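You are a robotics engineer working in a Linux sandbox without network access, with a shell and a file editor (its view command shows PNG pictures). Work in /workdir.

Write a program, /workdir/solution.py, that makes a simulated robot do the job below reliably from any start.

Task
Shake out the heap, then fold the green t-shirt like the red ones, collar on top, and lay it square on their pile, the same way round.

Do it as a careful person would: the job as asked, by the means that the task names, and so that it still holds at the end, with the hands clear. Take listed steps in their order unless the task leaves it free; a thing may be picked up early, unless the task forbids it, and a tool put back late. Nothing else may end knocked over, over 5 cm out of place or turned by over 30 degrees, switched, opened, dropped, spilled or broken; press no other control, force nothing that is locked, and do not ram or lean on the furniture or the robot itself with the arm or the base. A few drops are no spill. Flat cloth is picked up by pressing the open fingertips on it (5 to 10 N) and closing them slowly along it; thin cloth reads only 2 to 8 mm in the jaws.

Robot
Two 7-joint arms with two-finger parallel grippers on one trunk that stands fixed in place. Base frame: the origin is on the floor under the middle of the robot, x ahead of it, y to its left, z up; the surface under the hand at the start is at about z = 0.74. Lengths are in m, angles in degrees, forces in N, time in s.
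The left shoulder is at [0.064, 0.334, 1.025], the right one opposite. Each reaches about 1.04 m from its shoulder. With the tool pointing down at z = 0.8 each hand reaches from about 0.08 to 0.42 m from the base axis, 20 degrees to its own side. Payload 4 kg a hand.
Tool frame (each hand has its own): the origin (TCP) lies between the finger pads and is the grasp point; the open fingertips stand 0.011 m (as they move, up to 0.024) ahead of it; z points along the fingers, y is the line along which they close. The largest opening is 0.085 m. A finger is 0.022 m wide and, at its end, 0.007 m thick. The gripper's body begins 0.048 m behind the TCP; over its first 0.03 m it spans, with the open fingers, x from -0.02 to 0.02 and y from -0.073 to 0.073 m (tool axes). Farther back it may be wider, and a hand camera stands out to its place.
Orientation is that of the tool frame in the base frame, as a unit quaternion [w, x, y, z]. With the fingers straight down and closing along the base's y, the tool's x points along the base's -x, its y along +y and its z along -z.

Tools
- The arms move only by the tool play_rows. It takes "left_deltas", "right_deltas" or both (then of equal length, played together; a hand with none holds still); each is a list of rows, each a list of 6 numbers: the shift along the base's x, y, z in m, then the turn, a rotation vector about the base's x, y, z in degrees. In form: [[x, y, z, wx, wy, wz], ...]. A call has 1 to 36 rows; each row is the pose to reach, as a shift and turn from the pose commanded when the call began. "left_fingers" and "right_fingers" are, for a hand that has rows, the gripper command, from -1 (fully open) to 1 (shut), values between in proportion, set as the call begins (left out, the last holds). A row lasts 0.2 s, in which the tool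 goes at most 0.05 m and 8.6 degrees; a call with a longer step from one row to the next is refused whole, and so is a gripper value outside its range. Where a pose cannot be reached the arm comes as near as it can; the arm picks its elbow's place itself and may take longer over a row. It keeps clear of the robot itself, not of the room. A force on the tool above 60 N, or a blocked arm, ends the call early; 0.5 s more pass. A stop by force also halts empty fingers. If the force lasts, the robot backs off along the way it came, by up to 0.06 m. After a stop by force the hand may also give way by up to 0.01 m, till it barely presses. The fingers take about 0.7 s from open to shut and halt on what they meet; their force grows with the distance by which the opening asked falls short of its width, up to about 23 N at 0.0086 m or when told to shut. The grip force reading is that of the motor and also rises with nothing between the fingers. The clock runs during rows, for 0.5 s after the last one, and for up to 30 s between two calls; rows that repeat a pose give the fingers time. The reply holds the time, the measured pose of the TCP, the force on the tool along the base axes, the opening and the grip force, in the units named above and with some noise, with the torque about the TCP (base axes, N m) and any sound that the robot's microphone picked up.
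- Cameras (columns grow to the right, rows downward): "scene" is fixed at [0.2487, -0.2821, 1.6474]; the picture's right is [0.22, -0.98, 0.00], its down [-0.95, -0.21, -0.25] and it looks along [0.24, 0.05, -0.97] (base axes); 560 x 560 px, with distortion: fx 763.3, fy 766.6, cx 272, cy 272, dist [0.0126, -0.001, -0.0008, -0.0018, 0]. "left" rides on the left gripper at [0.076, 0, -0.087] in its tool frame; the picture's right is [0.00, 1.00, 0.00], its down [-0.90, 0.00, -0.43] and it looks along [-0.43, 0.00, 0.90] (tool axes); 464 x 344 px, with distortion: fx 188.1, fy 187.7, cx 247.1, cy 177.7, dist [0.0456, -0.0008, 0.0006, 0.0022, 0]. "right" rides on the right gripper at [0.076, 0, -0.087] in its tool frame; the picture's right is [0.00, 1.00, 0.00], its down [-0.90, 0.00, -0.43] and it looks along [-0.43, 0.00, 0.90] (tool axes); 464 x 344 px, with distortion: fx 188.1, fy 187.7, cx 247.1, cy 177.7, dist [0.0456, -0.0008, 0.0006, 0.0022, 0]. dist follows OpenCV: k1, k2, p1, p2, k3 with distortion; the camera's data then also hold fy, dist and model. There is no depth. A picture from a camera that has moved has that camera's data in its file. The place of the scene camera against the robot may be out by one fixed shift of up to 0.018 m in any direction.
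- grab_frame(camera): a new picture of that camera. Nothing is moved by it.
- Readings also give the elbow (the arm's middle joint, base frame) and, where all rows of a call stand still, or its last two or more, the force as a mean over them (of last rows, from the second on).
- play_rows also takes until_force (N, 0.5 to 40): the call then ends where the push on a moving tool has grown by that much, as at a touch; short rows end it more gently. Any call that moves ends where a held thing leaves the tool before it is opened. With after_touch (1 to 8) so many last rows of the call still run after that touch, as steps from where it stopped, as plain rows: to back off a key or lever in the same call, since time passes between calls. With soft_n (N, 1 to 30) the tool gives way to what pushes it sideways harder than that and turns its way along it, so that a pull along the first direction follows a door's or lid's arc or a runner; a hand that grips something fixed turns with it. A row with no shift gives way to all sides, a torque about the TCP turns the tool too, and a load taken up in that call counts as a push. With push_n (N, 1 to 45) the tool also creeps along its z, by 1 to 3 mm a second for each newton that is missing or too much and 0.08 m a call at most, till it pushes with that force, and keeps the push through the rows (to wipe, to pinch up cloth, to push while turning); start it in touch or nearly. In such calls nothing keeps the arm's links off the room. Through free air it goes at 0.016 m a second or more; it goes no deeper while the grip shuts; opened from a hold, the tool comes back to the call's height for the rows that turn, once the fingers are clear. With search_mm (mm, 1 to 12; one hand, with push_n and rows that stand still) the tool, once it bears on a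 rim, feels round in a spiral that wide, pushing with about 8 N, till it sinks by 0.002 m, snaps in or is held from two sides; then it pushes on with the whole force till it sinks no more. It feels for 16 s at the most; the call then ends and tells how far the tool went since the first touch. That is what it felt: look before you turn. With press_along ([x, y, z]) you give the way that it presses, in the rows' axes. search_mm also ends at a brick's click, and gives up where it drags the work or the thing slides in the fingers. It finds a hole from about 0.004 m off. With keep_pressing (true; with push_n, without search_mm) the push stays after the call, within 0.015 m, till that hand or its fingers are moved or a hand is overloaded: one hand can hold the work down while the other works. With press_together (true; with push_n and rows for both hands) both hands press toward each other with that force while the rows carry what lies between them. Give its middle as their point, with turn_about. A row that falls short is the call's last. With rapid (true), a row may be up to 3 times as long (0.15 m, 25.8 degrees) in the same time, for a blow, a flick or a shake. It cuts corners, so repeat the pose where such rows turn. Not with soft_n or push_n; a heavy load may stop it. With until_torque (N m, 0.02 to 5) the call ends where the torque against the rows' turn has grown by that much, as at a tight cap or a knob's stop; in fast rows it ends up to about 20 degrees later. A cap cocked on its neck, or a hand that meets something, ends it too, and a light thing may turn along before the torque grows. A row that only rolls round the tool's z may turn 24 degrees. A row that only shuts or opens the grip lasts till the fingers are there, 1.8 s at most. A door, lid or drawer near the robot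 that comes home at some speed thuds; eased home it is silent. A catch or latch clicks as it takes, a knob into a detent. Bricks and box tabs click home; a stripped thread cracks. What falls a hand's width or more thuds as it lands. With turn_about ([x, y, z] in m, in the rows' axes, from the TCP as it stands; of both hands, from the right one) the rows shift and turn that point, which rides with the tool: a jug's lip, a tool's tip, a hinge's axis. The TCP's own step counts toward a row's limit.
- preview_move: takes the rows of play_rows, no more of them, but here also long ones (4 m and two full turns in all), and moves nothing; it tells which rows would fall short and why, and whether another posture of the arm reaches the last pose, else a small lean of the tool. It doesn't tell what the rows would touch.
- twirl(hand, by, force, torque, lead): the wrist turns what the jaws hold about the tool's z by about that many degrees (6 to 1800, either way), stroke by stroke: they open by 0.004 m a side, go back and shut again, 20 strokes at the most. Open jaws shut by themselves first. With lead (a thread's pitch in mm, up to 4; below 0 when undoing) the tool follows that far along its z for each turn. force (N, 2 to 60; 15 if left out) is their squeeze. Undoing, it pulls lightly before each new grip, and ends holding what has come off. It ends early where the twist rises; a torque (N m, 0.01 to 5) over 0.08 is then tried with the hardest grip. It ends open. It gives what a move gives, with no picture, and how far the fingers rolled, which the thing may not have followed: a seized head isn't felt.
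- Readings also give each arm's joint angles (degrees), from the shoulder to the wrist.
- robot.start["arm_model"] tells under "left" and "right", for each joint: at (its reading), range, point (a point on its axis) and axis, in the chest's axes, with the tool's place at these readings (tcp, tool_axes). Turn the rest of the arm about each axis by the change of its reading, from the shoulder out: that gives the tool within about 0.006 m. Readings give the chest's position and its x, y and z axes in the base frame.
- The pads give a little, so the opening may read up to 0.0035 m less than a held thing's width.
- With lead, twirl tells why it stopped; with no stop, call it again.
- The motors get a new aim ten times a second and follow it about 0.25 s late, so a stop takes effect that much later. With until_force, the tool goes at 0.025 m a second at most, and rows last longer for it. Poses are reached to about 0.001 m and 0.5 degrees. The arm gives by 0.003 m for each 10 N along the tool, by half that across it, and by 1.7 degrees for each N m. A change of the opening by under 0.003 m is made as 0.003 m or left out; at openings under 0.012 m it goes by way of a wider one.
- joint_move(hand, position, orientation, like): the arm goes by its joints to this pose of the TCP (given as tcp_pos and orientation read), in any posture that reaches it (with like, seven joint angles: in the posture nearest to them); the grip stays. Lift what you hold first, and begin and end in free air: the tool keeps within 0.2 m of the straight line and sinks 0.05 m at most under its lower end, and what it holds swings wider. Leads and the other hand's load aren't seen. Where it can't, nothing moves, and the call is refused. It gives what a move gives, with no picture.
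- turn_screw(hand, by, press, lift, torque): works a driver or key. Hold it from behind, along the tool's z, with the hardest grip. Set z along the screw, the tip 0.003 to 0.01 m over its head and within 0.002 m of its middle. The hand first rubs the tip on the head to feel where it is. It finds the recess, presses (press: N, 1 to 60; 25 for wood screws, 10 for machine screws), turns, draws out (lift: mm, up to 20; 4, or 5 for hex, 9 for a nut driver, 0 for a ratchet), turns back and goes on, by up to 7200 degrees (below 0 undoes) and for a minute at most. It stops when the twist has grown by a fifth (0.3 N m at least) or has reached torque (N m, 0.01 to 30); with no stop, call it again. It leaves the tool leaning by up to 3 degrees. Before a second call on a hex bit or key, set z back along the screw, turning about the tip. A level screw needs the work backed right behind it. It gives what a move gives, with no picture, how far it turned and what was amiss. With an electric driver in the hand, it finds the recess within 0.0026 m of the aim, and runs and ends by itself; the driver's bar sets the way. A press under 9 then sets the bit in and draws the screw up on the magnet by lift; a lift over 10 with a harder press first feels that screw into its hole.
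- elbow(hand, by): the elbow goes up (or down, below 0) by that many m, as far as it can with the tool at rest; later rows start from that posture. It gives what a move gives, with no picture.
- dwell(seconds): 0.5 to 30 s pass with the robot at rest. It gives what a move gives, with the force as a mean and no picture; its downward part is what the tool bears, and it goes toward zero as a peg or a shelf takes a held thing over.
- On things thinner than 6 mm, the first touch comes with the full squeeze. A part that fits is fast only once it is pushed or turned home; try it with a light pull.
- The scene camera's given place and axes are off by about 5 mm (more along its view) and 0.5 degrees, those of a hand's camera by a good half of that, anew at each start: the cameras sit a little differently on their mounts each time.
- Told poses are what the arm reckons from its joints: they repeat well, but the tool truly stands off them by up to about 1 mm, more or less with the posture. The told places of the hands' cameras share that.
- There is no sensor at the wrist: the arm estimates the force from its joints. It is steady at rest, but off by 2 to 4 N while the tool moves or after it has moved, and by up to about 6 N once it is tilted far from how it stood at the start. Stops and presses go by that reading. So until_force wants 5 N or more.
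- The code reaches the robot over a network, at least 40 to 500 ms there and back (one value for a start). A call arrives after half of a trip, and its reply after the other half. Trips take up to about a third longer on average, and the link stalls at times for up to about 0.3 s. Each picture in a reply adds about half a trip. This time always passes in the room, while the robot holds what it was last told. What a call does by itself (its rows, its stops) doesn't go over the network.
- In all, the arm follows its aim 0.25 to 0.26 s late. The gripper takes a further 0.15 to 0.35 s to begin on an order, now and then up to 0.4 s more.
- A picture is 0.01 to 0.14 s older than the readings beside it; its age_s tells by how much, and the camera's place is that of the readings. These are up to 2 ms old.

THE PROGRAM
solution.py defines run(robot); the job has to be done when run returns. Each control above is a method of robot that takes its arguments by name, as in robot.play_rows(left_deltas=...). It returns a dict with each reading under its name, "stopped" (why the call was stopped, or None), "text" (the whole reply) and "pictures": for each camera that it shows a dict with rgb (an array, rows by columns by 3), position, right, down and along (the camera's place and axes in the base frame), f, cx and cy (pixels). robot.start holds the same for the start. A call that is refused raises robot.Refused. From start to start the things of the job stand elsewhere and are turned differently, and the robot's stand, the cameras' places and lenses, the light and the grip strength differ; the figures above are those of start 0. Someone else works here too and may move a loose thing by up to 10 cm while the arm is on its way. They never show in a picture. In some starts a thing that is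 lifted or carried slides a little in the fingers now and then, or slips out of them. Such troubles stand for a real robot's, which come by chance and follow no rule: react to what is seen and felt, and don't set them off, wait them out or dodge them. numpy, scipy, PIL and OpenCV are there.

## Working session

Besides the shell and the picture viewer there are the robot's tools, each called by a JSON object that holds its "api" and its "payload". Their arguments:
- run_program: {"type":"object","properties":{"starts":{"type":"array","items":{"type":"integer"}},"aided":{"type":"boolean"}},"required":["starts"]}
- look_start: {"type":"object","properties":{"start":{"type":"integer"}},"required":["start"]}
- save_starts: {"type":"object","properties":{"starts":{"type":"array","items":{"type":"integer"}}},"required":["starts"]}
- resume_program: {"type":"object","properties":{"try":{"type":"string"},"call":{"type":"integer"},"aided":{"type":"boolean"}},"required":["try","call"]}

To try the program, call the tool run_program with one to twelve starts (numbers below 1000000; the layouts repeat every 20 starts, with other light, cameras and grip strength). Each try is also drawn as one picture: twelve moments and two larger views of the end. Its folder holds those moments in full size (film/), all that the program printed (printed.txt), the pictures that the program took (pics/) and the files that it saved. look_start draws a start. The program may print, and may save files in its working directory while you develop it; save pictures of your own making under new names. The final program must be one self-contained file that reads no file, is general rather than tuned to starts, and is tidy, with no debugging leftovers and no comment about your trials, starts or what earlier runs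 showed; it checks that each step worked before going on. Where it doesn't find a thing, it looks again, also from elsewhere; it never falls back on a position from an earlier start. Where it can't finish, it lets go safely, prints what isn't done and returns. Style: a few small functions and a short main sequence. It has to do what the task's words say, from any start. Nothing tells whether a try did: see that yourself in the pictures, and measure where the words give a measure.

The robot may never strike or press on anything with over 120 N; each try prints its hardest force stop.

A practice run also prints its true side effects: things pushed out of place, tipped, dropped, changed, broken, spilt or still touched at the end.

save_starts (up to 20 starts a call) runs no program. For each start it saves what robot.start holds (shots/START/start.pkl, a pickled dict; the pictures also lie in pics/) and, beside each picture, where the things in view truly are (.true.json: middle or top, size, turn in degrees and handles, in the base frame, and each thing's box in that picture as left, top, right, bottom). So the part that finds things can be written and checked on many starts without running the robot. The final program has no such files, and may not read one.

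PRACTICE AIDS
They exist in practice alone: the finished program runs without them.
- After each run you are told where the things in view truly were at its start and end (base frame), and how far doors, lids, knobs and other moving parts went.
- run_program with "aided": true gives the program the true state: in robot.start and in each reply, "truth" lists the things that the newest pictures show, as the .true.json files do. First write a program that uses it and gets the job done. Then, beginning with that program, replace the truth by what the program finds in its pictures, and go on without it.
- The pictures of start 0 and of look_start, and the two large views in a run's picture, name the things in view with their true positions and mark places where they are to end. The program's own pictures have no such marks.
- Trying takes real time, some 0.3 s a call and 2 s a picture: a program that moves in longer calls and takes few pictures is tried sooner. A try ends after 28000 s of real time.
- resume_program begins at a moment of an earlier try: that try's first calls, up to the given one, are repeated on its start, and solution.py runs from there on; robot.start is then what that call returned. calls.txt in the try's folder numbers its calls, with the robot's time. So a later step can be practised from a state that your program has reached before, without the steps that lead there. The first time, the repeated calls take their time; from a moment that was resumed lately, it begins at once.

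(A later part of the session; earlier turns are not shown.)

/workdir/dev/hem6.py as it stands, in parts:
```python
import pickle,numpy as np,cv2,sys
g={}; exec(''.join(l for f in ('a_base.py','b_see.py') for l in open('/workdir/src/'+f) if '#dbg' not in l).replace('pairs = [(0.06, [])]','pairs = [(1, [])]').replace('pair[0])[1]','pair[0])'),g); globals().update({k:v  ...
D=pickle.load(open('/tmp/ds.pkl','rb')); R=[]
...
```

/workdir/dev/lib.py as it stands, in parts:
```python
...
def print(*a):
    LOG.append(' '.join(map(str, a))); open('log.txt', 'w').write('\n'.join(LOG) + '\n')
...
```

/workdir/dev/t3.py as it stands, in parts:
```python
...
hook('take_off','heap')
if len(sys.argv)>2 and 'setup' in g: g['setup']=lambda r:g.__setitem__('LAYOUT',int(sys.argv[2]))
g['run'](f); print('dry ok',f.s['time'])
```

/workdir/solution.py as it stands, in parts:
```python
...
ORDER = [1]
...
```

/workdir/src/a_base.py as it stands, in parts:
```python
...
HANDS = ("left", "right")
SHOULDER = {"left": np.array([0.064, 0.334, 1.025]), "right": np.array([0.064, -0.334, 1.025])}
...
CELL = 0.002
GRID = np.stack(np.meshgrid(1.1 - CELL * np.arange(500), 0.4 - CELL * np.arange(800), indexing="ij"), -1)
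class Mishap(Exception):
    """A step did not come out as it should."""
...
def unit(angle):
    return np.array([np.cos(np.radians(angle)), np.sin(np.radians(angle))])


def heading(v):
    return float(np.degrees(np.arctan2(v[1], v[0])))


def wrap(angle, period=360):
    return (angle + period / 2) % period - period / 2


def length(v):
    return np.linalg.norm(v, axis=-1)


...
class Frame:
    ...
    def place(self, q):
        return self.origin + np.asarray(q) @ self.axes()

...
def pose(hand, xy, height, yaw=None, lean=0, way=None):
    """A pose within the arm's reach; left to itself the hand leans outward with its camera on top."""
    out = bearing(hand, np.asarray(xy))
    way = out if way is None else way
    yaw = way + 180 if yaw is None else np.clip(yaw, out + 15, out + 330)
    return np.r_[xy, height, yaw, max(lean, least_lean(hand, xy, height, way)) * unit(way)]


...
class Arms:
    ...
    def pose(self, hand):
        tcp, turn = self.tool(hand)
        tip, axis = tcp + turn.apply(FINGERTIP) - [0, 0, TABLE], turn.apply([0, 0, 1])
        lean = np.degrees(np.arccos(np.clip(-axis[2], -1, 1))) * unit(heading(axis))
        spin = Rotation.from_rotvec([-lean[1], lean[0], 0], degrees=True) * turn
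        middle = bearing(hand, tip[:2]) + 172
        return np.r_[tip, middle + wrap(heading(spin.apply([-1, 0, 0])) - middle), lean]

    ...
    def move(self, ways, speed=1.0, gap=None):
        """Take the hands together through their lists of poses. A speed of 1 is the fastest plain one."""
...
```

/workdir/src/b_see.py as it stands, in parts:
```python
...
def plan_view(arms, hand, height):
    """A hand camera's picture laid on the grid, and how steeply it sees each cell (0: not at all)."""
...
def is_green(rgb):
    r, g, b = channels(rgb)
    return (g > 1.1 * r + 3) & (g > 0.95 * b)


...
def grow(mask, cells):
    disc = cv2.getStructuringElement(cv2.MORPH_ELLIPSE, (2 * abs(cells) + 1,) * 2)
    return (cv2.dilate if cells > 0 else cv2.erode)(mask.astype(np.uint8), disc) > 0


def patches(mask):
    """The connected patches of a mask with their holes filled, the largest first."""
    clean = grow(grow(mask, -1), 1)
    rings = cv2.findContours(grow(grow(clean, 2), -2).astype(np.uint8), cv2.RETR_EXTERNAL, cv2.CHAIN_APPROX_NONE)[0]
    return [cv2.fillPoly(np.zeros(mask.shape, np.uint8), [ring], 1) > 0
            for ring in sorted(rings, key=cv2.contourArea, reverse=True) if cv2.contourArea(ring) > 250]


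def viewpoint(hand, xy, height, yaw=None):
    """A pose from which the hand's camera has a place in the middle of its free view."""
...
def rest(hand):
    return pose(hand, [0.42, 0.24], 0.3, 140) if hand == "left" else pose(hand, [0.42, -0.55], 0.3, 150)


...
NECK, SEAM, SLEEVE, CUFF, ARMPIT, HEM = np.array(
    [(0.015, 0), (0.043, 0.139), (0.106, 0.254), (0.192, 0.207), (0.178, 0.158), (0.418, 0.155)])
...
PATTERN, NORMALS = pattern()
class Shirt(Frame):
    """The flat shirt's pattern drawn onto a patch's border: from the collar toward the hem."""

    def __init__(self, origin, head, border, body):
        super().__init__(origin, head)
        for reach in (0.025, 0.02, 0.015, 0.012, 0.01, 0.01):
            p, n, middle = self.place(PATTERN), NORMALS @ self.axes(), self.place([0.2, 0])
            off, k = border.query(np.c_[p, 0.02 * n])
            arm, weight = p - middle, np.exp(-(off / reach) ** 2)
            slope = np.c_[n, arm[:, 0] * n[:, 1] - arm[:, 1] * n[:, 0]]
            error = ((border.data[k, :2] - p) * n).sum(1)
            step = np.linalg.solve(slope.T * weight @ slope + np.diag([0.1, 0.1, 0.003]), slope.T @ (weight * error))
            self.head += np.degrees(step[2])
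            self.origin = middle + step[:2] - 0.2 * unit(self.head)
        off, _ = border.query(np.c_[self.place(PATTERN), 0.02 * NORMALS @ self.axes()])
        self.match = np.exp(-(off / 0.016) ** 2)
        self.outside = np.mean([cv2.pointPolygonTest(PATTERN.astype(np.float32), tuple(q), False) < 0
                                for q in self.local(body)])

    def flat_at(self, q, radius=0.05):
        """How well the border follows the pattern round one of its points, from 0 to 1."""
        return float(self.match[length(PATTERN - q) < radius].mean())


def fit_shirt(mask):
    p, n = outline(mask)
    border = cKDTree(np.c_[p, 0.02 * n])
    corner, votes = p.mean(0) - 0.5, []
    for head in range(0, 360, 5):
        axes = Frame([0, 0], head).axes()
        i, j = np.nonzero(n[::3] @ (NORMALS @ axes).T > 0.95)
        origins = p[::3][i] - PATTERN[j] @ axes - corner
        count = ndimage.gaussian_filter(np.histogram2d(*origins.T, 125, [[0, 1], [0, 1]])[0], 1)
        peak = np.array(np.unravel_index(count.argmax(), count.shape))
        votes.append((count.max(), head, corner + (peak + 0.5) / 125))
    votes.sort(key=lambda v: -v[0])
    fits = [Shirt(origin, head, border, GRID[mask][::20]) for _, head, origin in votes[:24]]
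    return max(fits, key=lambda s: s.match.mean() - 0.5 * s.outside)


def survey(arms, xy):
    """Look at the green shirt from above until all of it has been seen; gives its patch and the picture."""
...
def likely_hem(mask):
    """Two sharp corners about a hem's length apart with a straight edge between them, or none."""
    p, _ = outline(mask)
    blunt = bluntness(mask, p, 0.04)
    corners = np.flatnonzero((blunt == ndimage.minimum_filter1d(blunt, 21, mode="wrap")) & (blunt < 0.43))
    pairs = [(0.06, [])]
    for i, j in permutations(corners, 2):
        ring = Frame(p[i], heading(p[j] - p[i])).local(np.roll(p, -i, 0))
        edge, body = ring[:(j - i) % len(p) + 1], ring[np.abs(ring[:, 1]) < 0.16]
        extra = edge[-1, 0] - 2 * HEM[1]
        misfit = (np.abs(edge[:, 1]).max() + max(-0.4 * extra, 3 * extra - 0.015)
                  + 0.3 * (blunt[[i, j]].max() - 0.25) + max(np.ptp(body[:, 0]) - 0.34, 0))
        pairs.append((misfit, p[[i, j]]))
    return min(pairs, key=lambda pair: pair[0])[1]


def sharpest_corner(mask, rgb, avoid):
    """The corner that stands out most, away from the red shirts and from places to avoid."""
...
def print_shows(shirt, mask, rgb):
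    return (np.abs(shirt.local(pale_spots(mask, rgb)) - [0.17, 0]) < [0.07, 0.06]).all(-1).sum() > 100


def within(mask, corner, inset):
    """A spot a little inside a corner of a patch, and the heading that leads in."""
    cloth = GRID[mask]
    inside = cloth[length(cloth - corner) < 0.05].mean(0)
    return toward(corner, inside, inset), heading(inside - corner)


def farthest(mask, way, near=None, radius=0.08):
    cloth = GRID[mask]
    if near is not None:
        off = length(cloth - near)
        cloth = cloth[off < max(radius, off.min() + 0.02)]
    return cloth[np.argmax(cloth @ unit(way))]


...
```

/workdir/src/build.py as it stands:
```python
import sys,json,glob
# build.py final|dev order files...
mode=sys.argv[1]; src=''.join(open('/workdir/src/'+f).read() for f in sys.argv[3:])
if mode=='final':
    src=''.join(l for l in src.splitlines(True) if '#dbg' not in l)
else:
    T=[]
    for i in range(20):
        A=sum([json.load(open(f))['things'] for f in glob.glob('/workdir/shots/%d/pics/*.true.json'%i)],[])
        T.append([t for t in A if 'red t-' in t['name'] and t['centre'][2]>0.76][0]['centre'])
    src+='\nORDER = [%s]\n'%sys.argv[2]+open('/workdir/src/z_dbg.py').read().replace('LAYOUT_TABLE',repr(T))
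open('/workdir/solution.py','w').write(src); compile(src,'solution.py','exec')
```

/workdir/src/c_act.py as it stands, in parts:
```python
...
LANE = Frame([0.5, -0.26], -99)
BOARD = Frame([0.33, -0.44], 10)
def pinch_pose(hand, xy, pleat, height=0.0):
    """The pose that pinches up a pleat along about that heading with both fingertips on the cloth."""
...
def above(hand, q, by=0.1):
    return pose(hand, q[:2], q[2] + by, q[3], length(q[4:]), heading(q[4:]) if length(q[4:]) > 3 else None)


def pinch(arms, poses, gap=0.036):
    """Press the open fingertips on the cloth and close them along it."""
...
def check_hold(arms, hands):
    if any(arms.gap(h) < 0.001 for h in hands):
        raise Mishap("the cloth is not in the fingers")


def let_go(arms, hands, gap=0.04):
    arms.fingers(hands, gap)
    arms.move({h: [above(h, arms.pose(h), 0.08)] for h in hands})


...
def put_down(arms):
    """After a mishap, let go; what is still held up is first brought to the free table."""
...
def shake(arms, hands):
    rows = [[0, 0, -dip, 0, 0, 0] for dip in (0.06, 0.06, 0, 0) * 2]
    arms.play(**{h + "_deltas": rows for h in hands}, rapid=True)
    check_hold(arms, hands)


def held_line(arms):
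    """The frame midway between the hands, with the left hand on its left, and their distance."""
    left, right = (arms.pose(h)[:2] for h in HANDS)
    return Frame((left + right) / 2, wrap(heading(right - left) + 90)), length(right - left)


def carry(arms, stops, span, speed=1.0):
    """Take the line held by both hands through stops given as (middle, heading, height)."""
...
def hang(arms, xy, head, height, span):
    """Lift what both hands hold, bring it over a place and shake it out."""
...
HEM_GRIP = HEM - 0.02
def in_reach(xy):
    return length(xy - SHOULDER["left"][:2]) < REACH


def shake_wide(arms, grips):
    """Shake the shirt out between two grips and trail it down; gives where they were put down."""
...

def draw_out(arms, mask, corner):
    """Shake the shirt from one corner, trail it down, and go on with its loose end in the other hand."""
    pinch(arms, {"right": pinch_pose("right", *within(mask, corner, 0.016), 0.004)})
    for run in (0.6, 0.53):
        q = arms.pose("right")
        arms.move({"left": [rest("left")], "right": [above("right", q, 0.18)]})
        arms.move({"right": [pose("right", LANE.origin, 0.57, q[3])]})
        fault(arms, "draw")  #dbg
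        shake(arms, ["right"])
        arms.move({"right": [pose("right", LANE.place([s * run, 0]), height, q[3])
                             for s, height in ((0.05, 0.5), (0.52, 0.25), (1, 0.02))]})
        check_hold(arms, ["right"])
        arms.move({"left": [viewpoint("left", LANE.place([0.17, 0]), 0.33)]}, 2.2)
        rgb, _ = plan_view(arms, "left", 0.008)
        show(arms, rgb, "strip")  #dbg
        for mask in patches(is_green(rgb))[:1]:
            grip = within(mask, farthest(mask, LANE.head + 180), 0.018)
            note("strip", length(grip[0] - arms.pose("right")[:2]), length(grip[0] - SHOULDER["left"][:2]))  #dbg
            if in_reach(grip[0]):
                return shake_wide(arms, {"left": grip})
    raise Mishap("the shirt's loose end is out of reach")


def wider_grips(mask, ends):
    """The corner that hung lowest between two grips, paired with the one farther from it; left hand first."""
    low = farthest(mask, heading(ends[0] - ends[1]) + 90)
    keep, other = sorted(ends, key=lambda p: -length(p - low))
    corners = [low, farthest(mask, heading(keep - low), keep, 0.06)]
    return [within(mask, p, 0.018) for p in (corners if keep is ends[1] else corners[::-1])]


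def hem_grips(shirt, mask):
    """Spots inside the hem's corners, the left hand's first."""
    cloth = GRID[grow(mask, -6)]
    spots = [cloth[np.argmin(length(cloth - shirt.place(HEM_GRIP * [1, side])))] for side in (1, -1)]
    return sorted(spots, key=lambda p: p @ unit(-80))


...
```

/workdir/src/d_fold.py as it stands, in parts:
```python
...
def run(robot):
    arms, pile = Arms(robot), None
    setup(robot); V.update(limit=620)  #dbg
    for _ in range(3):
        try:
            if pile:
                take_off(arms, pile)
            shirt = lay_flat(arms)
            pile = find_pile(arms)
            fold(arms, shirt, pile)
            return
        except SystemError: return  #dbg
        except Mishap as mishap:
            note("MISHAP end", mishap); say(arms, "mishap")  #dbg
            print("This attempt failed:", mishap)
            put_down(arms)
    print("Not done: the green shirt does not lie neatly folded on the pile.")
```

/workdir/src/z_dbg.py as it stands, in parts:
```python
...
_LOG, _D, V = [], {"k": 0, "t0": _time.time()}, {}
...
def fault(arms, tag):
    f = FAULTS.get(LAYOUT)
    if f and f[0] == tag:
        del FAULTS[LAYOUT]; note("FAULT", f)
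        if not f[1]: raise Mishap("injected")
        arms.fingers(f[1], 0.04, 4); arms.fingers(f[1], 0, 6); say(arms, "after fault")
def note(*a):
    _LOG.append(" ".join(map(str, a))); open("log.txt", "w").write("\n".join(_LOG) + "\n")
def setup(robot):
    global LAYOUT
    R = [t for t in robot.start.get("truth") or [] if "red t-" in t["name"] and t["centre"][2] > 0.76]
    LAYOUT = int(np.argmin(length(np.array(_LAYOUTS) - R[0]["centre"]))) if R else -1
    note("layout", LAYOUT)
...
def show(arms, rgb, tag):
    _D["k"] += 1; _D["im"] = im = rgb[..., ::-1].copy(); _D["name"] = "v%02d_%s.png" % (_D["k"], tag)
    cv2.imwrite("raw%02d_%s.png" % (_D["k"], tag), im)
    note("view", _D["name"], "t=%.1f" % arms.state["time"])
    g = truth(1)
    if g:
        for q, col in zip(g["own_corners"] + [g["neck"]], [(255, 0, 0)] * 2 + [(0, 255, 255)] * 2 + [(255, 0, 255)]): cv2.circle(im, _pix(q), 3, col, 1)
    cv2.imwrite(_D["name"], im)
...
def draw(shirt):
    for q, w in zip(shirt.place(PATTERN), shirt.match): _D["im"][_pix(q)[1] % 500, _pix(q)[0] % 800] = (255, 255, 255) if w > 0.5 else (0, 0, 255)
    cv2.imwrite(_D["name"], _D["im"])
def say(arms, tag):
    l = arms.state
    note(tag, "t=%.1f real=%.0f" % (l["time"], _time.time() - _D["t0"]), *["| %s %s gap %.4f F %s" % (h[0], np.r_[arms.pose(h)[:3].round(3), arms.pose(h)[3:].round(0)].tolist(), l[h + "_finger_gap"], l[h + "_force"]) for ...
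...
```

View /tmp/a.png

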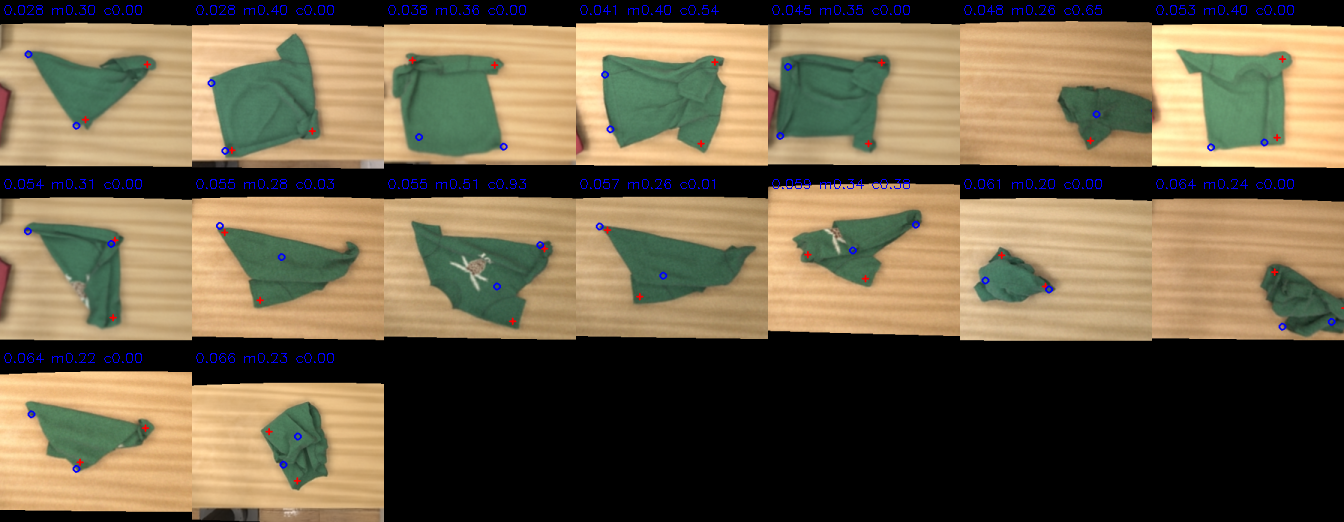

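```bash
cd /workdir/src
python - <<'E'
def sub(f,a,b):
    s=open(f).read(); assert s.count(a)==1,(f,a,s.count(a)); open(f,'w').write(s.replace(a,b))
sub('b_see.py','pairs = [(0.06, [])]','pairs = [(0.055, [])]')
sub('b_see.py','''        self.match = np.exp(-(off / 0.016) ** 2)
''','''        match = np.exp(-(off / 0.016) ** 2)
        self.match, self.collar = match.mean(), match[length(PATTERN - NECK) < 0.09].mean()
        self.hem = min(match[length(PATTERN - HEM * [1, side]) < 0.14].mean() for side in (1, -1))
        self.each = match  #dbg
''')
sub('b_see.py','''
    def flat_at(self, q, radius=0.05):
        """How well the border follows the pattern round one of its points, from 0 to 1."""
        return float(self.match[length(PATTERN - q) < radius].mean())
''','')
sub('b_see.py','''    """The flat shirt's pattern drawn onto a patch's border: from the collar toward the hem."""
''','''    """The flat shirt's pattern drawn onto a patch's border, headed from the collar toward the hem.

    match, collar and hem tell from 0 to 1 how well the border follows it: all round, and in those parts."""
''')
sub('b_see.py','s.match.mean() - 0.5','s.match - 0.5')
sub('z_dbg.py','shirt.match)','shirt.each)')
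s=open('c_act.py').read(); i=s.index('def draw_out'); j=s.index('def wider_grips'); k=s.index('def hem_grips')
s=s[:i]+'''def draw_out(arms, mask, corner):
    """Shake the shirt from one corner, trail it down, and go on with its loose end in the other hand.

    A shirt that stays bunched is taken up again by that end."""
    grip = within(mask, corner, 0.016)
    for run in (0.6, 0.54, 0.5):
        pinch(arms, {"right": pinch_pose("right", *grip, 0.004)})
        q = arms.pose("right")
        arms.move({"left": [rest("left")], "right": [above("right", q, 0.18)]})
        arms.move({"right": [pose("right", LANE.origin, 0.57, q[3])]})
        fault(arms, "draw")  #dbg
        shake(arms, ["right"])
        arms.move({"right": [pose("right", LANE.place([s * run, 0]), height, q[3])
                             for s, height in ((0.05, 0.5), (0.52, 0.25), (1, 0.02))]})
        check_hold(arms, ["right"])
        arms.move({"left": [viewpoint("left", LANE.place([0.17, 0]), 0.33)]}, 2.2)
        rgb, _ = plan_view(arms, "left", 0.008)
        show(arms, rgb, "strip")  #dbg
        found = patches(is_green(rgb))
        if not found:
            break
        grip = within(found[0], farthest(found[0], LANE.head + 180), 0.018)
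        note("strip", length(grip[0] - arms.pose("right")[:2]), length(grip[0] - SHOULDER["left"][:2]))  #dbg
        if in_reach(grip[0]):
            return shake_wide(arms, {"left": grip})
        arms.move({"left": [rest("left")]}, 2.2)
        let_go(arms, ["right"])
    raise Mishap("the shirt's loose end is out of reach")


'''+s[j:k]+'''def hem_grips(shirt, mask, just_spread):
    """Spots inside the hem's corners, the left hand's first, or none if the hem does not show."""
    if shirt.match > 0.42 and (shirt.hem > 0.3 or just_spread and shirt.collar > 0.7):
        cloth = GRID[grow(mask, -6)]
        spots = [cloth[np.argmin(length(cloth - shirt.place(HEM_GRIP * [1, side])))] for side in (1, -1)]
    else:
        spots = [within(mask, corner, 0.025)[0] for corner in likely_hem(mask)]
    return sorted(spots, key=lambda p: p @ unit(-80))


def spread(arms, spots):
    """Hang the shirt from its hem and trail it down along the board, the hem toward the robot."""
    pinch(arms, {h: pinch_pose(h, p, heading(spots[1] - spots[0]), 0.002) for h, p in zip(HANDS, spots)})
    span = held_line(arms)[1]
    hang(arms, BOARD.place([0.2, 0]), BOARD.head, 0.48, span)
    carry(arms, [(BOARD.place([s, 0]), BOARD.head, height)
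                 for s, height in np.linspace([0.47, 0.41], [0.025, 0.008], 4)], span)
    say(arms, "laid")  #dbg
    let_go(arms, HANDS)


def lay_flat(arms):
    """Work the shirt open until it lies flat and face up on the board; gives its frame."""
    ends, shakes, spreads, missed = [], 0, 0, []
    for _ in range(16):
        mask, rgb = survey(arms, BOARD.place([0.2, 0]))
        shirt = fit_shirt(mask)
        is_open = spreads and shirt.collar > 0.7 and shirt.match > 0.55 and abs(wrap(shirt.head - BOARD.head)) > 150
        face_up = print_shows(shirt, mask, rgb)
        draw(shirt); note("fit m%.2f o%.2f a%.3f top %.2f hem %.2f up %d spreads %d" % (shirt.match, shirt.outside, mask.sum() * CELL ** 2, shirt.collar, shirt.hem, face_up, spreads), shirt.origin, round(shirt.head))  #dbg
        if arms.state["time"] > V["limit"]: raise SystemError("out of time")  #dbg
        if is_open and face_up and shirt.hem > 0.75 - 0.15 * spreads:
            return shirt
        hem, corner = hem_grips(shirt, mask, spreads), sharpest_corner(mask, rgb, missed)
        try:
            if is_open and not face_up:
                # Taken by its left sleeve in the right hand, the shirt comes down the other way up.
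                ends, shakes, spreads = draw_out(arms, mask, farthest(mask, BOARD.head + 60)), 0, 0
            elif hem and spreads < 4 and in_reach(hem[0]):
                spread(arms, hem)
                ends, spreads = [], spreads + 1
            elif ends and shakes < 2 and in_reach(wider_grips(mask, ends)[0][0]):
                ends, shakes = shake_wide(arms, dict(zip(HANDS, wider_grips(mask, ends)))), shakes + 1
            else:
                ends, shakes, spreads = draw_out(arms, mask, corner), 0, 0
        except Mishap as mishap:
            note("MISHAP", mishap); say(arms, "mishap")  #dbg
            print("Shaking out again:", mishap)
            put_down(arms)
            ends, spreads, missed = [], 0, [corner]
    raise Mishap("the shirt would not lie flat")
'''
open('c_act.py','w').write(s)
sub('d_fold.py','''    setup(robot); V.update(limit=620)  #dbg
''','''    setup(robot); V.update(limit=480); scramble(arms)  #dbg
''')
open('z_dbg.py','a').write('''
def scramble(arms):
    if ORDER[0] < 2: return
    rng = np.random.default_rng(100 * ORDER[0] + LAYOUT)
    mask, _ = survey(arms, BOARD.place([0.2, 0])); cloth = GRID[grow(mask, -12)]
    with suppress(Mishap):
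        pinch(arms, {"right": pinch_pose("right", cloth[rng.integers(len(cloth))], rng.uniform(0, 180), 0.02)})
        xy, yaw = np.array([rng.uniform(0.45, 0.58), rng.uniform(-0.48, -0.36)]), rng.uniform(60, 280)
        q = arms.pose("right"); arms.move({"right": [above("right", q, 0.25), pose("right", xy, 0.45, yaw), pose("right", xy + rng.uniform(-0.04, 0.04, 2), rng.uniform(0.08, 0.2), yaw + rng.uniform(-60, 60))]})
    let_go(arms, ["right"])
''')
E
python build.py dev 2 a_base.py b_see.py c_act.py d_fold.py; cd /tmp/dry; sed -i "s/g\['setup'\]=lambda r:g.__setitem__('LAYOUT',int(sys.argv\[2\]))/g['setup']=lambda r:g.__setitem__('LAYOUT',int(sys.argv[2]))/" /workdir/dev/t3.py; python /workdir/dev/t3.py 4 3;  grep -E "fit|strip|MISHAP|neat|result" log.txt
```

```text
dry ok 137.20000000000002
fit m0.25 o0.00 a0.041 top 0.00 hem 0.15 up 0 spreads 0 [ 0.817 -0.343] 180
view v03_strip.png t=34.7
strip 0.4281192401763124 0.8663073968729471
fit m0.35 o0.02 a0.090 top 0.08 hem 0.68 up 0 spreads 0 [ 0.641 -0.706] 109
fit m0.68 o0.00 a0.112 top 0.00 hem 0.99 up 0 spreads 0 [ 0.749 -0.5  ] 175
fit m0.98 o0.01 a0.142 top 0.97 hem 0.99 up 1 spreads 1 [ 0.742 -0.367] 190
result [-1.  3. -1.  3.] print 1275 bare False
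result [-1.  3. -1.  3.] print 1275 bare False
result [-1.  3. -1.  3.] print 1275 bare False
neat size [-2.384  6.335] sticks [1. 0. 1. 0.] print 0.5792842038095538
```

{"api": "run_program", "payload": {"starts": [60,62,64,65,66,69,70,71,72,75,76,78], "aided": true}}

```text
start 60: the program ran to its end; ended at 532 s after 198 calls; force stops 0; side effects: none; picture: runs/025_start60/film.png
truly, at the start (base frame, m): green t-shirt middle [0.492, -0.402, 0.77], its own corners (two of the hem, then the upper outer ends) [[0.562, -0.394, 0.742], [0.507, -0.401, 0.741], [0.455, -0.301, 0.741], [0.551, -0.478, 0.741]], the middle of its top edge [0.405, -0.376, 0.744], 20% lying open; folded red t-shirt middle [0.497, -0.013, 0.771], turned -83.0 degrees; folded red t-shirt middle [0.509, -0.004, 0.75], turned -86.0 degrees; address label middle [0.408, 0.26, 0.815], turned -90.0 degrees; label feeder middle [0.451, 0.26, 0.777], turned -90.0 degrees
truly, at the end (base frame, m): green t-shirt middle [0.549, -0.507, 0.748], its own corners (two of the hem, then the upper outer ends) [[0.6, -0.752, 0.744], [0.441, -0.548, 0.759], [0.65, -0.254, 0.748], [0.38, -0.625, 0.747]], the middle of its top edge [0.477, -0.385, 0.742], 57% lying open; label feeder middle [0.451, 0.26, 0.777], turned -90.0 degrees; folded red t-shirt middle [0.497, -0.013, 0.771], turned -83.0 degrees; folded red t-shirt middle [0.509, -0.004, 0.75], turned -86.0 degrees
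truly, parts that move: red mailer right inner wall turns from 90 (shut) to 0 (open) degrees: 0 at the start, 0 to 0 on the way, 0 at the end; red mailer right wall top turns from 90 (shut) to 0 (open) degrees: 0 at the start, 0 to 0 on the way, 0 at the end; red mailer right outer wall turns from 90 (shut) to 0 (open) degrees: -0 at the start, -0 to -0 on the way, -0 at the end; red mailer right back ear turns from 90 (shut) to 0 (open) degrees: 0 at the start, 0 to 0 on the way, 0 at the end; red mailer right lid wing turns from 90 (shut) to 0 (open) degrees: 0 at the start, 0 to 0 on the way, 0 at the end

start 62: the program ran to its end; ended at 564 s after 203 calls; force stops 0; side effects: none; picture: runs/025_start62/film.png
truly, at the start (base frame, m): green t-shirt middle [0.559, -0.327, 0.77], its own corners (two of the hem, then the upper outer ends) [[0.488, -0.335, 0.742], [0.543, -0.329, 0.741], [0.595, -0.429, 0.741], [0.499, -0.252, 0.741]], the middle of its top edge [0.645, -0.354, 0.744], 20% lying open; folded red t-shirt middle [0.489, 0.052, 0.771], turned -90.0 degrees; folded red t-shirt middle [0.499, 0.055, 0.75], turned -93.0 degrees; address label middle [0.458, 0.31, 0.815], turned -90.0 degrees; label feeder middle [0.501, 0.31, 0.777], turned -90.0 degrees
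truly, at the end (base frame, m): green t-shirt middle [0.484, 0.049, 0.793], its own corners (two of the hem, then the upper outer ends) [[0.585, 0.087, 0.783], [0.584, 0.033, 0.785], [0.504, 0.079, 0.783], [0.507, 0.023, 0.793]], the middle of its top edge [0.593, 0.05, 0.791], 28% lying open; folded red t-shirt middle [0.489, 0.052, 0.771], turned -90.0 degrees; folded red t-shirt middle [0.499, 0.055, 0.75], turned -93.0 degrees; address label middle [0.458, 0.31, 0.815], turned -90.0 degrees
truly, parts that move: red mailer right inner wall turns from 90 (shut) to 0 (open) degrees: 0 at the start, 0 to 0 on the way, 0 at the end; red mailer right wall top turns from 90 (shut) to 0 (open) degrees: 0 at the start, 0 to 0 on the way, 0 at the end; red mailer right outer wall turns from 90 (shut) to 0 (open) degrees: -0 at the start, -0 to -0 on the way, -0 at the end; red mailer right back ear turns from 90 (shut) to 0 (open) degrees: 0 at the start, 0 to 0 on the way, 0 at the end; red mailer right front ear turns from 90 (shut) to 0 (open) degrees: -0 at the start, -0 to -0 on the way, -0 at the end; red mailer right lid wing turns from 90 (shut) to 0 (open) degrees: 0 at the start, 0 to 0 on the way, 0 at the end

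start 64: the program ran to its end; ended at 286 s after 107 calls; force stops 0; side effects: none; picture: runs/025_start64/film.png
truly, at the start (base frame, m): green t-shirt middle [0.609, -0.427, 0.77], its own corners (two of the hem, then the upper outer ends) [[0.539, -0.435, 0.742], [0.594, -0.429, 0.741], [0.645, -0.529, 0.741], [0.549, -0.352, 0.741]], the middle of its top edge [0.695, -0.454, 0.744], 20% lying open; folded red t-shirt middle [0.58, -0.047, 0.771], turned -62.0 degrees; folded red t-shirt middle [0.586, -0.043, 0.75], turned -64.0 degrees; address label middle [0.508, 0.21, 0.815], turned -90.0 degrees; label feeder middle [0.551, 0.21, 0.777], turned -90.0 degrees
truly, at the end (base frame, m): green t-shirt middle [0.579, -0.047, 0.794], its own corners (two of the hem, then the upper outer ends) [[0.639, 0.036, 0.783], [0.689, -0.019, 0.792], [0.586, -0.017, 0.782], [0.613, -0.049, 0.787]], the middle of its top edge [0.682, -0.008, 0.797], 30% lying open; address label middle [0.508, 0.21, 0.815], turned -90.0 degrees; folded red t-shirt middle [0.58, -0.047, 0.771], turned -62.0 degrees; folded red t-shirt middle [0.586, -0.043, 0.75], turned -64.0 degrees
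truly, parts that move: red mailer right inner wall turns from 90 (shut) to 0 (open) degrees: 0 at the start, 0 to 0 on the way, 0 at the end; red mailer right wall top turns from 90 (shut) to 0 (open) degrees: 0 at the start, 0 to 0 on the way, 0 at the end; red mailer right outer wall turns from 90 (shut) to 0 (open) degrees: -0 at the start, -0 to -0 on the way, -0 at the end; red mailer right front ear turns from 90 (shut) to 0 (open) degrees: -0 at the start, -0 to -0 on the way, -0 at the end; red mailer right back ear turns from 90 (shut) to 0 (open) degrees: 0 at the start, 0 to 0 on the way, 0 at the end; red mailer right lid wing turns from 90 (shut) to 0 (open) degrees: 0 at the start, 0 to 0 on the way, 0 at the end; red mailer front wall turns from 90 (shut) to 0 (open) degrees: 0 at the start, 0 to 0 on the way, 0 at the end

start 65: the program ran to its end; ended at 545 s after 192 calls; force stops 0; side effects: none; picture: runs/025_start65/film.png
truly, at the start (base frame, m): green t-shirt middle [0.559, -0.277, 0.77], its own corners (two of the hem, then the upper outer ends) [[0.488, -0.285, 0.742], [0.543, -0.279, 0.741], [0.595, -0.379, 0.741], [0.499, -0.202, 0.741]], the middle of its top edge [0.645, -0.304, 0.744], 20% lying open; folded red t-shirt middle [0.485, 0.101, 0.771], turned -75.0 degrees; folded red t-shirt middle [0.495, 0.113, 0.75], turned -78.0 degrees
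truly, at the end (base frame, m): green t-shirt middle [0.478, 0.099, 0.793], its own corners (two of the hem, then the upper outer ends) [[0.56, 0.164, 0.783], [0.562, 0.108, 0.783], [0.492, 0.135, 0.783], [0.504, 0.093, 0.793]], the middle of its top edge [0.591, 0.131, 0.783], 30% lying open; folded red t-shirt middle [0.486, 0.097, 0.771], turned -75.0 degrees; folded red t-shirt middle [0.495, 0.112, 0.75], turned -77.0 degrees; address label middle [0.458, 0.36, 0.815], turned -90.0 degrees
truly, parts that move: red mailer right inner wall turns from 90 (shut) to 0 (open) degrees: 0 at the start, 0 to 0 on the way, 0 at the end; red mailer right wall top turns from 90 (shut) to 0 (open) degrees: 0 at the start, 0 to 0 on the way, 0 at the end; red mailer right outer wall turns from 90 (shut) to 0 (open) degrees: -0 at the start, -0 to -0 on the way, -0 at the end; red mailer right front ear turns from 90 (shut) to 0 (open) degrees: -0 at the start, -0 to -0 on the way, -0 at the end; red mailer right back ear turns from 90 (shut) to 0 (open) degrees: 0 at the start, 0 to 0 on the way, 0 at the end; red mailer right lid wing turns from 90 (shut) to 0 (open) degrees: 0 at the start, 0 to 0 on the way, 0 at the end

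start 66: the program ran to its end; ended at 276 s after 111 calls; force stops 0; side effects: none; picture: runs/025_start66/film.png
truly, at the start (base frame, m): green t-shirt middle [0.609, -0.277, 0.77], its own corners (two of the hem, then the upper outer ends) [[0.538, -0.285, 0.742], [0.593, -0.279, 0.741], [0.645, -0.379, 0.741], [0.549, -0.202, 0.741]], the middle of its top edge [0.695, -0.304, 0.744], 20% lying open; folded red t-shirt middle [0.493, 0.029, 0.771], turned -65.0 degrees; folded red t-shirt middle [0.5, 0.035, 0.75], turned -68.0 degrees; address label middle [0.508, 0.36, 0.815], turned -90.0 degrees
truly, at the end (base frame, m): green t-shirt middle [0.479, 0.019, 0.794], its own corners (two of the hem, then the upper outer ends) [[0.555, 0.086, 0.783], [0.604, 0.036, 0.783], [0.482, 0.065, 0.783], [0.489, 0.006, 0.787]], the middle of its top edge [0.577, 0.064, 0.792], 29% lying open; folded red t-shirt middle [0.493, 0.029, 0.771], turned -65.0 degrees; folded red t-shirt middle [0.5, 0.035, 0.75], turned -68.0 degrees
truly, parts that move: red mailer right inner wall turns from 90 (shut) to 0 (open) degrees: 0 at the start, 0 to 0 on the way, 0 at the end; red mailer right wall top turns from 90 (shut) to 0 (open) degrees: 0 at the start, 0 to 0 on the way, 0 at the end; red mailer right outer wall turns from 90 (shut) to 0 (open) degrees: -0 at the start, -0 to -0 on the way, -0 at the end

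start 69: the program ran to its end; ended at 235 s after 95 calls; force stops 0; side effects: none; picture: runs/025_start69/film.png
truly, at the start (base frame, m): green t-shirt middle [0.509, -0.377, 0.77], its own corners (two of the hem, then the upper outer ends) [[0.438, -0.385, 0.742], [0.493, -0.379, 0.741], [0.545, -0.479, 0.741], [0.449, -0.302, 0.741]], the middle of its top edge [0.595, -0.404, 0.744], 20% lying open; folded red t-shirt middle [0.377, -0.014, 0.771], turned -66.0 degrees; folded red t-shirt middle [0.385, -0.008, 0.75], turned -68.0 degrees; shirt basket middle [0.801, -0.035, 0.782], turned -76.0 degrees; address label middle [0.408, 0.26, 0.815], turned -90.0 degrees; label feeder middle [0.451, 0.26, 0.777], turned -90.0 degrees
truly, at the end (base frame, m): green t-shirt middle [0.368, -0.019, 0.795], its own corners (two of the hem, then the upper outer ends) [[0.442, 0.024, 0.789], [0.482, 0.002, 0.783], [0.377, -0.02, 0.787], [0.36, -0.026, 0.786]], the middle of its top edge [0.466, 0.022, 0.792], 29% lying open; folded red t-shirt middle [0.377, -0.014, 0.771], turned -65.0 degrees; folded red t-shirt middle [0.385, -0.008, 0.75], turned -68.0 degrees
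truly, parts that move: red mailer right inner wall turns from 90 (shut) to 0 (open) degrees: 0 at the start, 0 to 0 on the way, 0 at the end; red mailer right lid wing turns from 90 (shut) to 0 (open) degrees: 0 at the start, 0 to 0 on the way, 0 at the end; red mailer right wall top turns from 90 (shut) to 0 (open) degrees: 0 at the start, 0 to 0 on the way, 0 at the end; red mailer right front ear turns from 90 (shut) to 0 (open) degrees: -0 at the start, -0 to -0 on the way, -0 at the end; red mailer right outer wall turns from 90 (shut) to 0 (open) degrees: -0 at the start, -0 to -0 on the way, -0 at the end; red mailer right back ear turns from 90 (shut) to 0 (open) degrees: 0 at the start, 0 to 0 on the way, 0 at the end

start 70: the program ran to its end; ended at 500 s after 185 calls; force stops 0; side effects: none; picture: runs/025_start70/film.png
truly, at the start (base frame, m): green t-shirt middle [0.509, -0.377, 0.77], its own corners (two of the hem, then the upper outer ends) [[0.438, -0.385, 0.742], [0.493, -0.379, 0.741], [0.545, -0.479, 0.741], [0.449, -0.302, 0.741]], the middle of its top edge [0.595, -0.404, 0.744], 20% lying open; folded red t-shirt middle [0.465, -0.105, 0.771], turned -99.0 degrees; folded red t-shirt middle [0.475, -0.108, 0.75], turned -102.0 degrees; address label middle [0.408, 0.26, 0.815], turned -90.0 degrees
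truly, at the end (base frame, m): green t-shirt middle [0.452, -0.097, 0.796], its own corners (two of the hem, then the upper outer ends) [[0.553, -0.075, 0.783], [0.554, -0.121, 0.783], [0.472, -0.086, 0.782], [0.467, -0.091, 0.803]], the middle of its top edge [0.559, -0.129, 0.802], 29% lying open; folded red t-shirt middle [0.465, -0.105, 0.771], turned -99.0 degrees; folded red t-shirt middle [0.475, -0.108, 0.75], turned -102.0 degrees
truly, parts that move: red mailer right inner wall turns from 90 (shut) to 0 (open) degrees: 0 at the start, 0 to 0 on the way, 0 at the end; red mailer right lid wing turns from 90 (shut) to 0 (open) degrees: 0 at the start, 0 to 0 on the way, 0 at the end; red mailer right wall top turns from 90 (shut) to 0 (open) degrees: 0 at the start, 0 to 0 on the way, 0 at the end; red mailer right outer wall turns from 90 (shut) to 0 (open) degrees: -0 at the start, -0 to -0 on the way, -0 at the end; red mailer right back ear turns from 90 (shut) to 0 (open) degrees: 0 at the start, 0 to 0 on the way, 0 at the end

start 71: the program ran to its end; ended at 402 s after 159 calls; force stops 0; side effects: none; picture: runs/025_start71/film.png
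truly, at the start (base frame, m): green t-shirt middle [0.492, -0.402, 0.77], its own corners (two of the hem, then the upper outer ends) [[0.562, -0.394, 0.742], [0.507, -0.401, 0.741], [0.455, -0.301, 0.741], [0.551, -0.478, 0.741]], the middle of its top edge [0.405, -0.376, 0.744], 20% lying open; folded red t-shirt middle [0.419, -0.084, 0.771], turned -69.0 degrees; folded red t-shirt middle [0.427, -0.076, 0.75], turned -72.0 degrees; address label middle [0.408, 0.26, 0.815], turned -90.0 degrees; label feeder middle [0.451, 0.26, 0.777], turned -90.0 degrees
truly, at the end (base frame, m): green t-shirt middle [0.415, -0.081, 0.794], its own corners (two of the hem, then the upper outer ends) [[0.497, -0.02, 0.783], [0.517, -0.066, 0.783], [0.428, -0.052, 0.782], [0.443, -0.095, 0.79]], the middle of its top edge [0.525, -0.05, 0.792], 29% lying open; folded red t-shirt middle [0.419, -0.083, 0.771], turned -69.0 degrees; folded red t-shirt middle [0.427, -0.075, 0.75], turned -72.0 degrees
truly, parts that move: red mailer right inner wall turns from 90 (shut) to 0 (open) degrees: 0 at the start, 0 to 0 on the way, 0 at the end; red mailer right wall top turns from 90 (shut) to 0 (open) degrees: 0 at the start, 0 to 0 on the way, 0 at the end

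start 72: the program ran to its end; ended at 595 s after 230 calls; force stops 0; side effects: none; picture: runs/025_start72/film.png
truly, at the start (base frame, m): green t-shirt middle [0.541, -0.353, 0.77], its own corners (two of the hem, then the upper outer ends) [[0.612, -0.345, 0.742], [0.557, -0.351, 0.741], [0.505, -0.251, 0.741], [0.601, -0.428, 0.741]], the middle of its top edge [0.455, -0.326, 0.744], 20% lying open; folded red t-shirt middle [0.522, 0.028, 0.771], turned -89.0 degrees; folded red t-shirt middle [0.532, 0.032, 0.75], turned -92.0 degrees
truly, at the end (base frame, m): green t-shirt middle [0.533, -0.467, 0.75], its own corners (two of the hem, then the upper outer ends) [[0.611, -0.553, 0.744], [0.543, -0.549, 0.748], [0.654, -0.247, 0.75], [0.307, -0.547, 0.744]], the middle of its top edge [0.445, -0.322, 0.743], 58% lying open; label feeder middle [0.501, 0.31, 0.777], turned -90.0 degrees; folded red t-shirt middle [0.522, 0.028, 0.771], turned -89.0 degrees; folded red t-shirt middle [0.532, 0.032, 0.75], turned -92.0 degrees

start 75: the program ran to its end; ended at 388 s after 153 calls; force stops 0; side effects: none; picture: runs/025_start75/film.png
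truly, at the start (base frame, m): green t-shirt middle [0.492, -0.402, 0.77], its own corners (two of the hem, then the upper outer ends) [[0.562, -0.394, 0.742], [0.507, -0.401, 0.741], [0.455, -0.301, 0.741], [0.551, -0.478, 0.741]], the middle of its top edge [0.405, -0.376, 0.744], 20% lying open; folded red t-shirt middle [0.388, -0.062, 0.771], turned -98.0 degrees; folded red t-shirt middle [0.398, -0.065, 0.75], turned -101.0 degrees; shirt basket middle [0.78, 0.021, 0.782], turned -100.0 degrees; address label middle [0.408, 0.26, 0.815], turned -90.0 degrees; label feeder middle [0.451, 0.26, 0.777], turned -90.0 degrees
truly, at the end (base frame, m): green t-shirt middle [0.374, -0.053, 0.796], its own corners (two of the hem, then the upper outer ends) [[0.472, -0.056, 0.783], [0.405, -0.058, 0.783], [0.384, -0.049, 0.782], [0.388, -0.063, 0.805]], the middle of its top edge [0.485, -0.081, 0.789], 28% lying open; folded red t-shirt middle [0.388, -0.061, 0.771], turned -98.0 degrees; folded red t-shirt middle [0.398, -0.065, 0.75], turned -101.0 degrees
truly, parts that move: red mailer right inner wall turns from 90 (shut) to 0 (open) degrees: 0 at the start, 0 to 0 on the way, 0 at the end; red mailer right wall top turns from 90 (shut) to 0 (open) degrees: 0 at the start, 0 to 0 on the way, 0 at the end; red mailer right back ear turns from 90 (shut) to 0 (open) degrees: 0 at the start, 0 to 0 on the way, 0 at the end; red mailer right lid wing turns from 90 (shut) to 0 (open) degrees: 0 at the start, 0 to 0 on the way, 0 at the end; red mailer right outer wall turns from 90 (shut) to 0 (open) degrees: -0 at the start, -0 to -0 on the way, -0 at the end; red mailer right front ear turns from 90 (shut) to 0 (open) degrees: -0 at the start, -0 to -0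 on the way, -0 at the end

start 76: the program ran to its end; ended at 522 s after 196 calls; force stops 0; side effects: none; picture: runs/025_start76/film.png
truly, at the start (base frame, m): green t-shirt middle [0.542, -0.452, 0.77], its own corners (two of the hem, then the upper outer ends) [[0.612, -0.444, 0.742], [0.557, -0.451, 0.741], [0.505, -0.351, 0.741], [0.601, -0.528, 0.741]], the middle of its top edge [0.455, -0.426, 0.744], 20% lying open; folded red t-shirt middle [0.513, -0.075, 0.771], turned -71.0 degrees; folded red t-shirt middle [0.521, -0.065, 0.75], turned -74.0 degrees; address label middle [0.458, 0.21, 0.815], turned -90.0 degrees; label feeder middle [0.501, 0.21, 0.777], turned -90.0 degrees
truly, at the end (base frame, m): green t-shirt middle [0.55, -0.506, 0.75], its own corners (two of the hem, then the upper outer ends) [[0.661, -0.251, 0.752], [0.534, -0.421, 0.741], [0.641, -0.708, 0.741], [0.356, -0.402, 0.747]], the middle of its top edge [0.456, -0.646, 0.742], 56% lying open; address label middle [0.458, 0.21, 0.815], turned -90.0 degrees; label feeder middle [0.501, 0.21, 0.777], turned -90.0 degrees; folded red t-shirt middle [0.512, -0.074, 0.771], turned -71.0 degrees; folded red t-shirt middle [0.521, -0.065, 0.75], turned -74.0 degrees
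truly, parts that move: red mailer right inner wall turns from 90 (shut) to 0 (open) degrees: 0 at the start, 0 to 0 on the way, 0 at the end; red mailer right wall top turns from 90 (shut) to 0 (open) degrees: 0 at the start, 0 to 0 on the way, 0 at the end; red mailer right outer wall turns from 90 (shut) to 0 (open) degrees: -0 at the start, -0 to -0 on the way, -0 at the end; red mailer right back ear turns from 90 (shut) to 0 (open) degrees: 0 at the start, 0 to 0 on the way, 0 at the end; red mailer right lid wing turns from 90 (shut) to 0 (open) degrees: 0 at the start, 0 to 0 on the way, 0 at the end

start 78: the program ran to its end; ended at 233 s after 94 calls; force stops 0; side effects: none; picture: runs/025_start78/film.png
truly, at the start (base frame, m): green t-shirt middle [0.509, -0.377, 0.77], its own corners (two of the hem, then the upper outer ends) [[0.438, -0.385, 0.742], [0.493, -0.379, 0.741], [0.545, -0.479, 0.741], [0.449, -0.302, 0.741]], the middle of its top edge [0.595, -0.404, 0.744], 20% lying open; folded red t-shirt middle [0.43, -0.078, 0.771], turned -60.0 degrees; folded red t-shirt middle [0.436, -0.073, 0.75], turned -62.0 degrees; address label middle [0.408, 0.26, 0.815], turned -90.0 degrees; label feeder middle [0.451, 0.26, 0.777], turned -90.0 degrees
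truly, at the end (base frame, m): green t-shirt middle [0.419, -0.075, 0.792], its own corners (two of the hem, then the upper outer ends) [[0.493, 0.013, 0.783], [0.548, -0.057, 0.792], [0.418, -0.032, 0.783], [0.438, -0.075, 0.787]], the middle of its top edge [0.516, -0.035, 0.793], 30% lying open; folded red t-shirt middle [0.43, -0.078, 0.771], turned -60.0 degrees; folded red t-shirt middle [0.436, -0.073, 0.75], turned -62.0 degrees
truly, parts that move: red mailer right inner wall turns from 90 (shut) to 0 (open) degrees: 0 at the start, 0 to 0 on the way, 0 at the end; red mailer right wall top turns from 90 (shut) to 0 (open) degrees: 0 at the start, 0 to 0 on the way, 0 at the end; red mailer right outer wall turns from 90 (shut) to 0 (open) degrees: -0 at the start, -0 to -0 on the way, -0 at the end; red mailer right back ear turns from 90 (shut) to 0 (open) degrees: 0 at the start, 0 to 0 on the way, 0 at the end; red mailer right lid wing turns from 90 (shut) to 0 (open) degrees: 0 at the start, 0 to 0 on the way, 0 at the end
```

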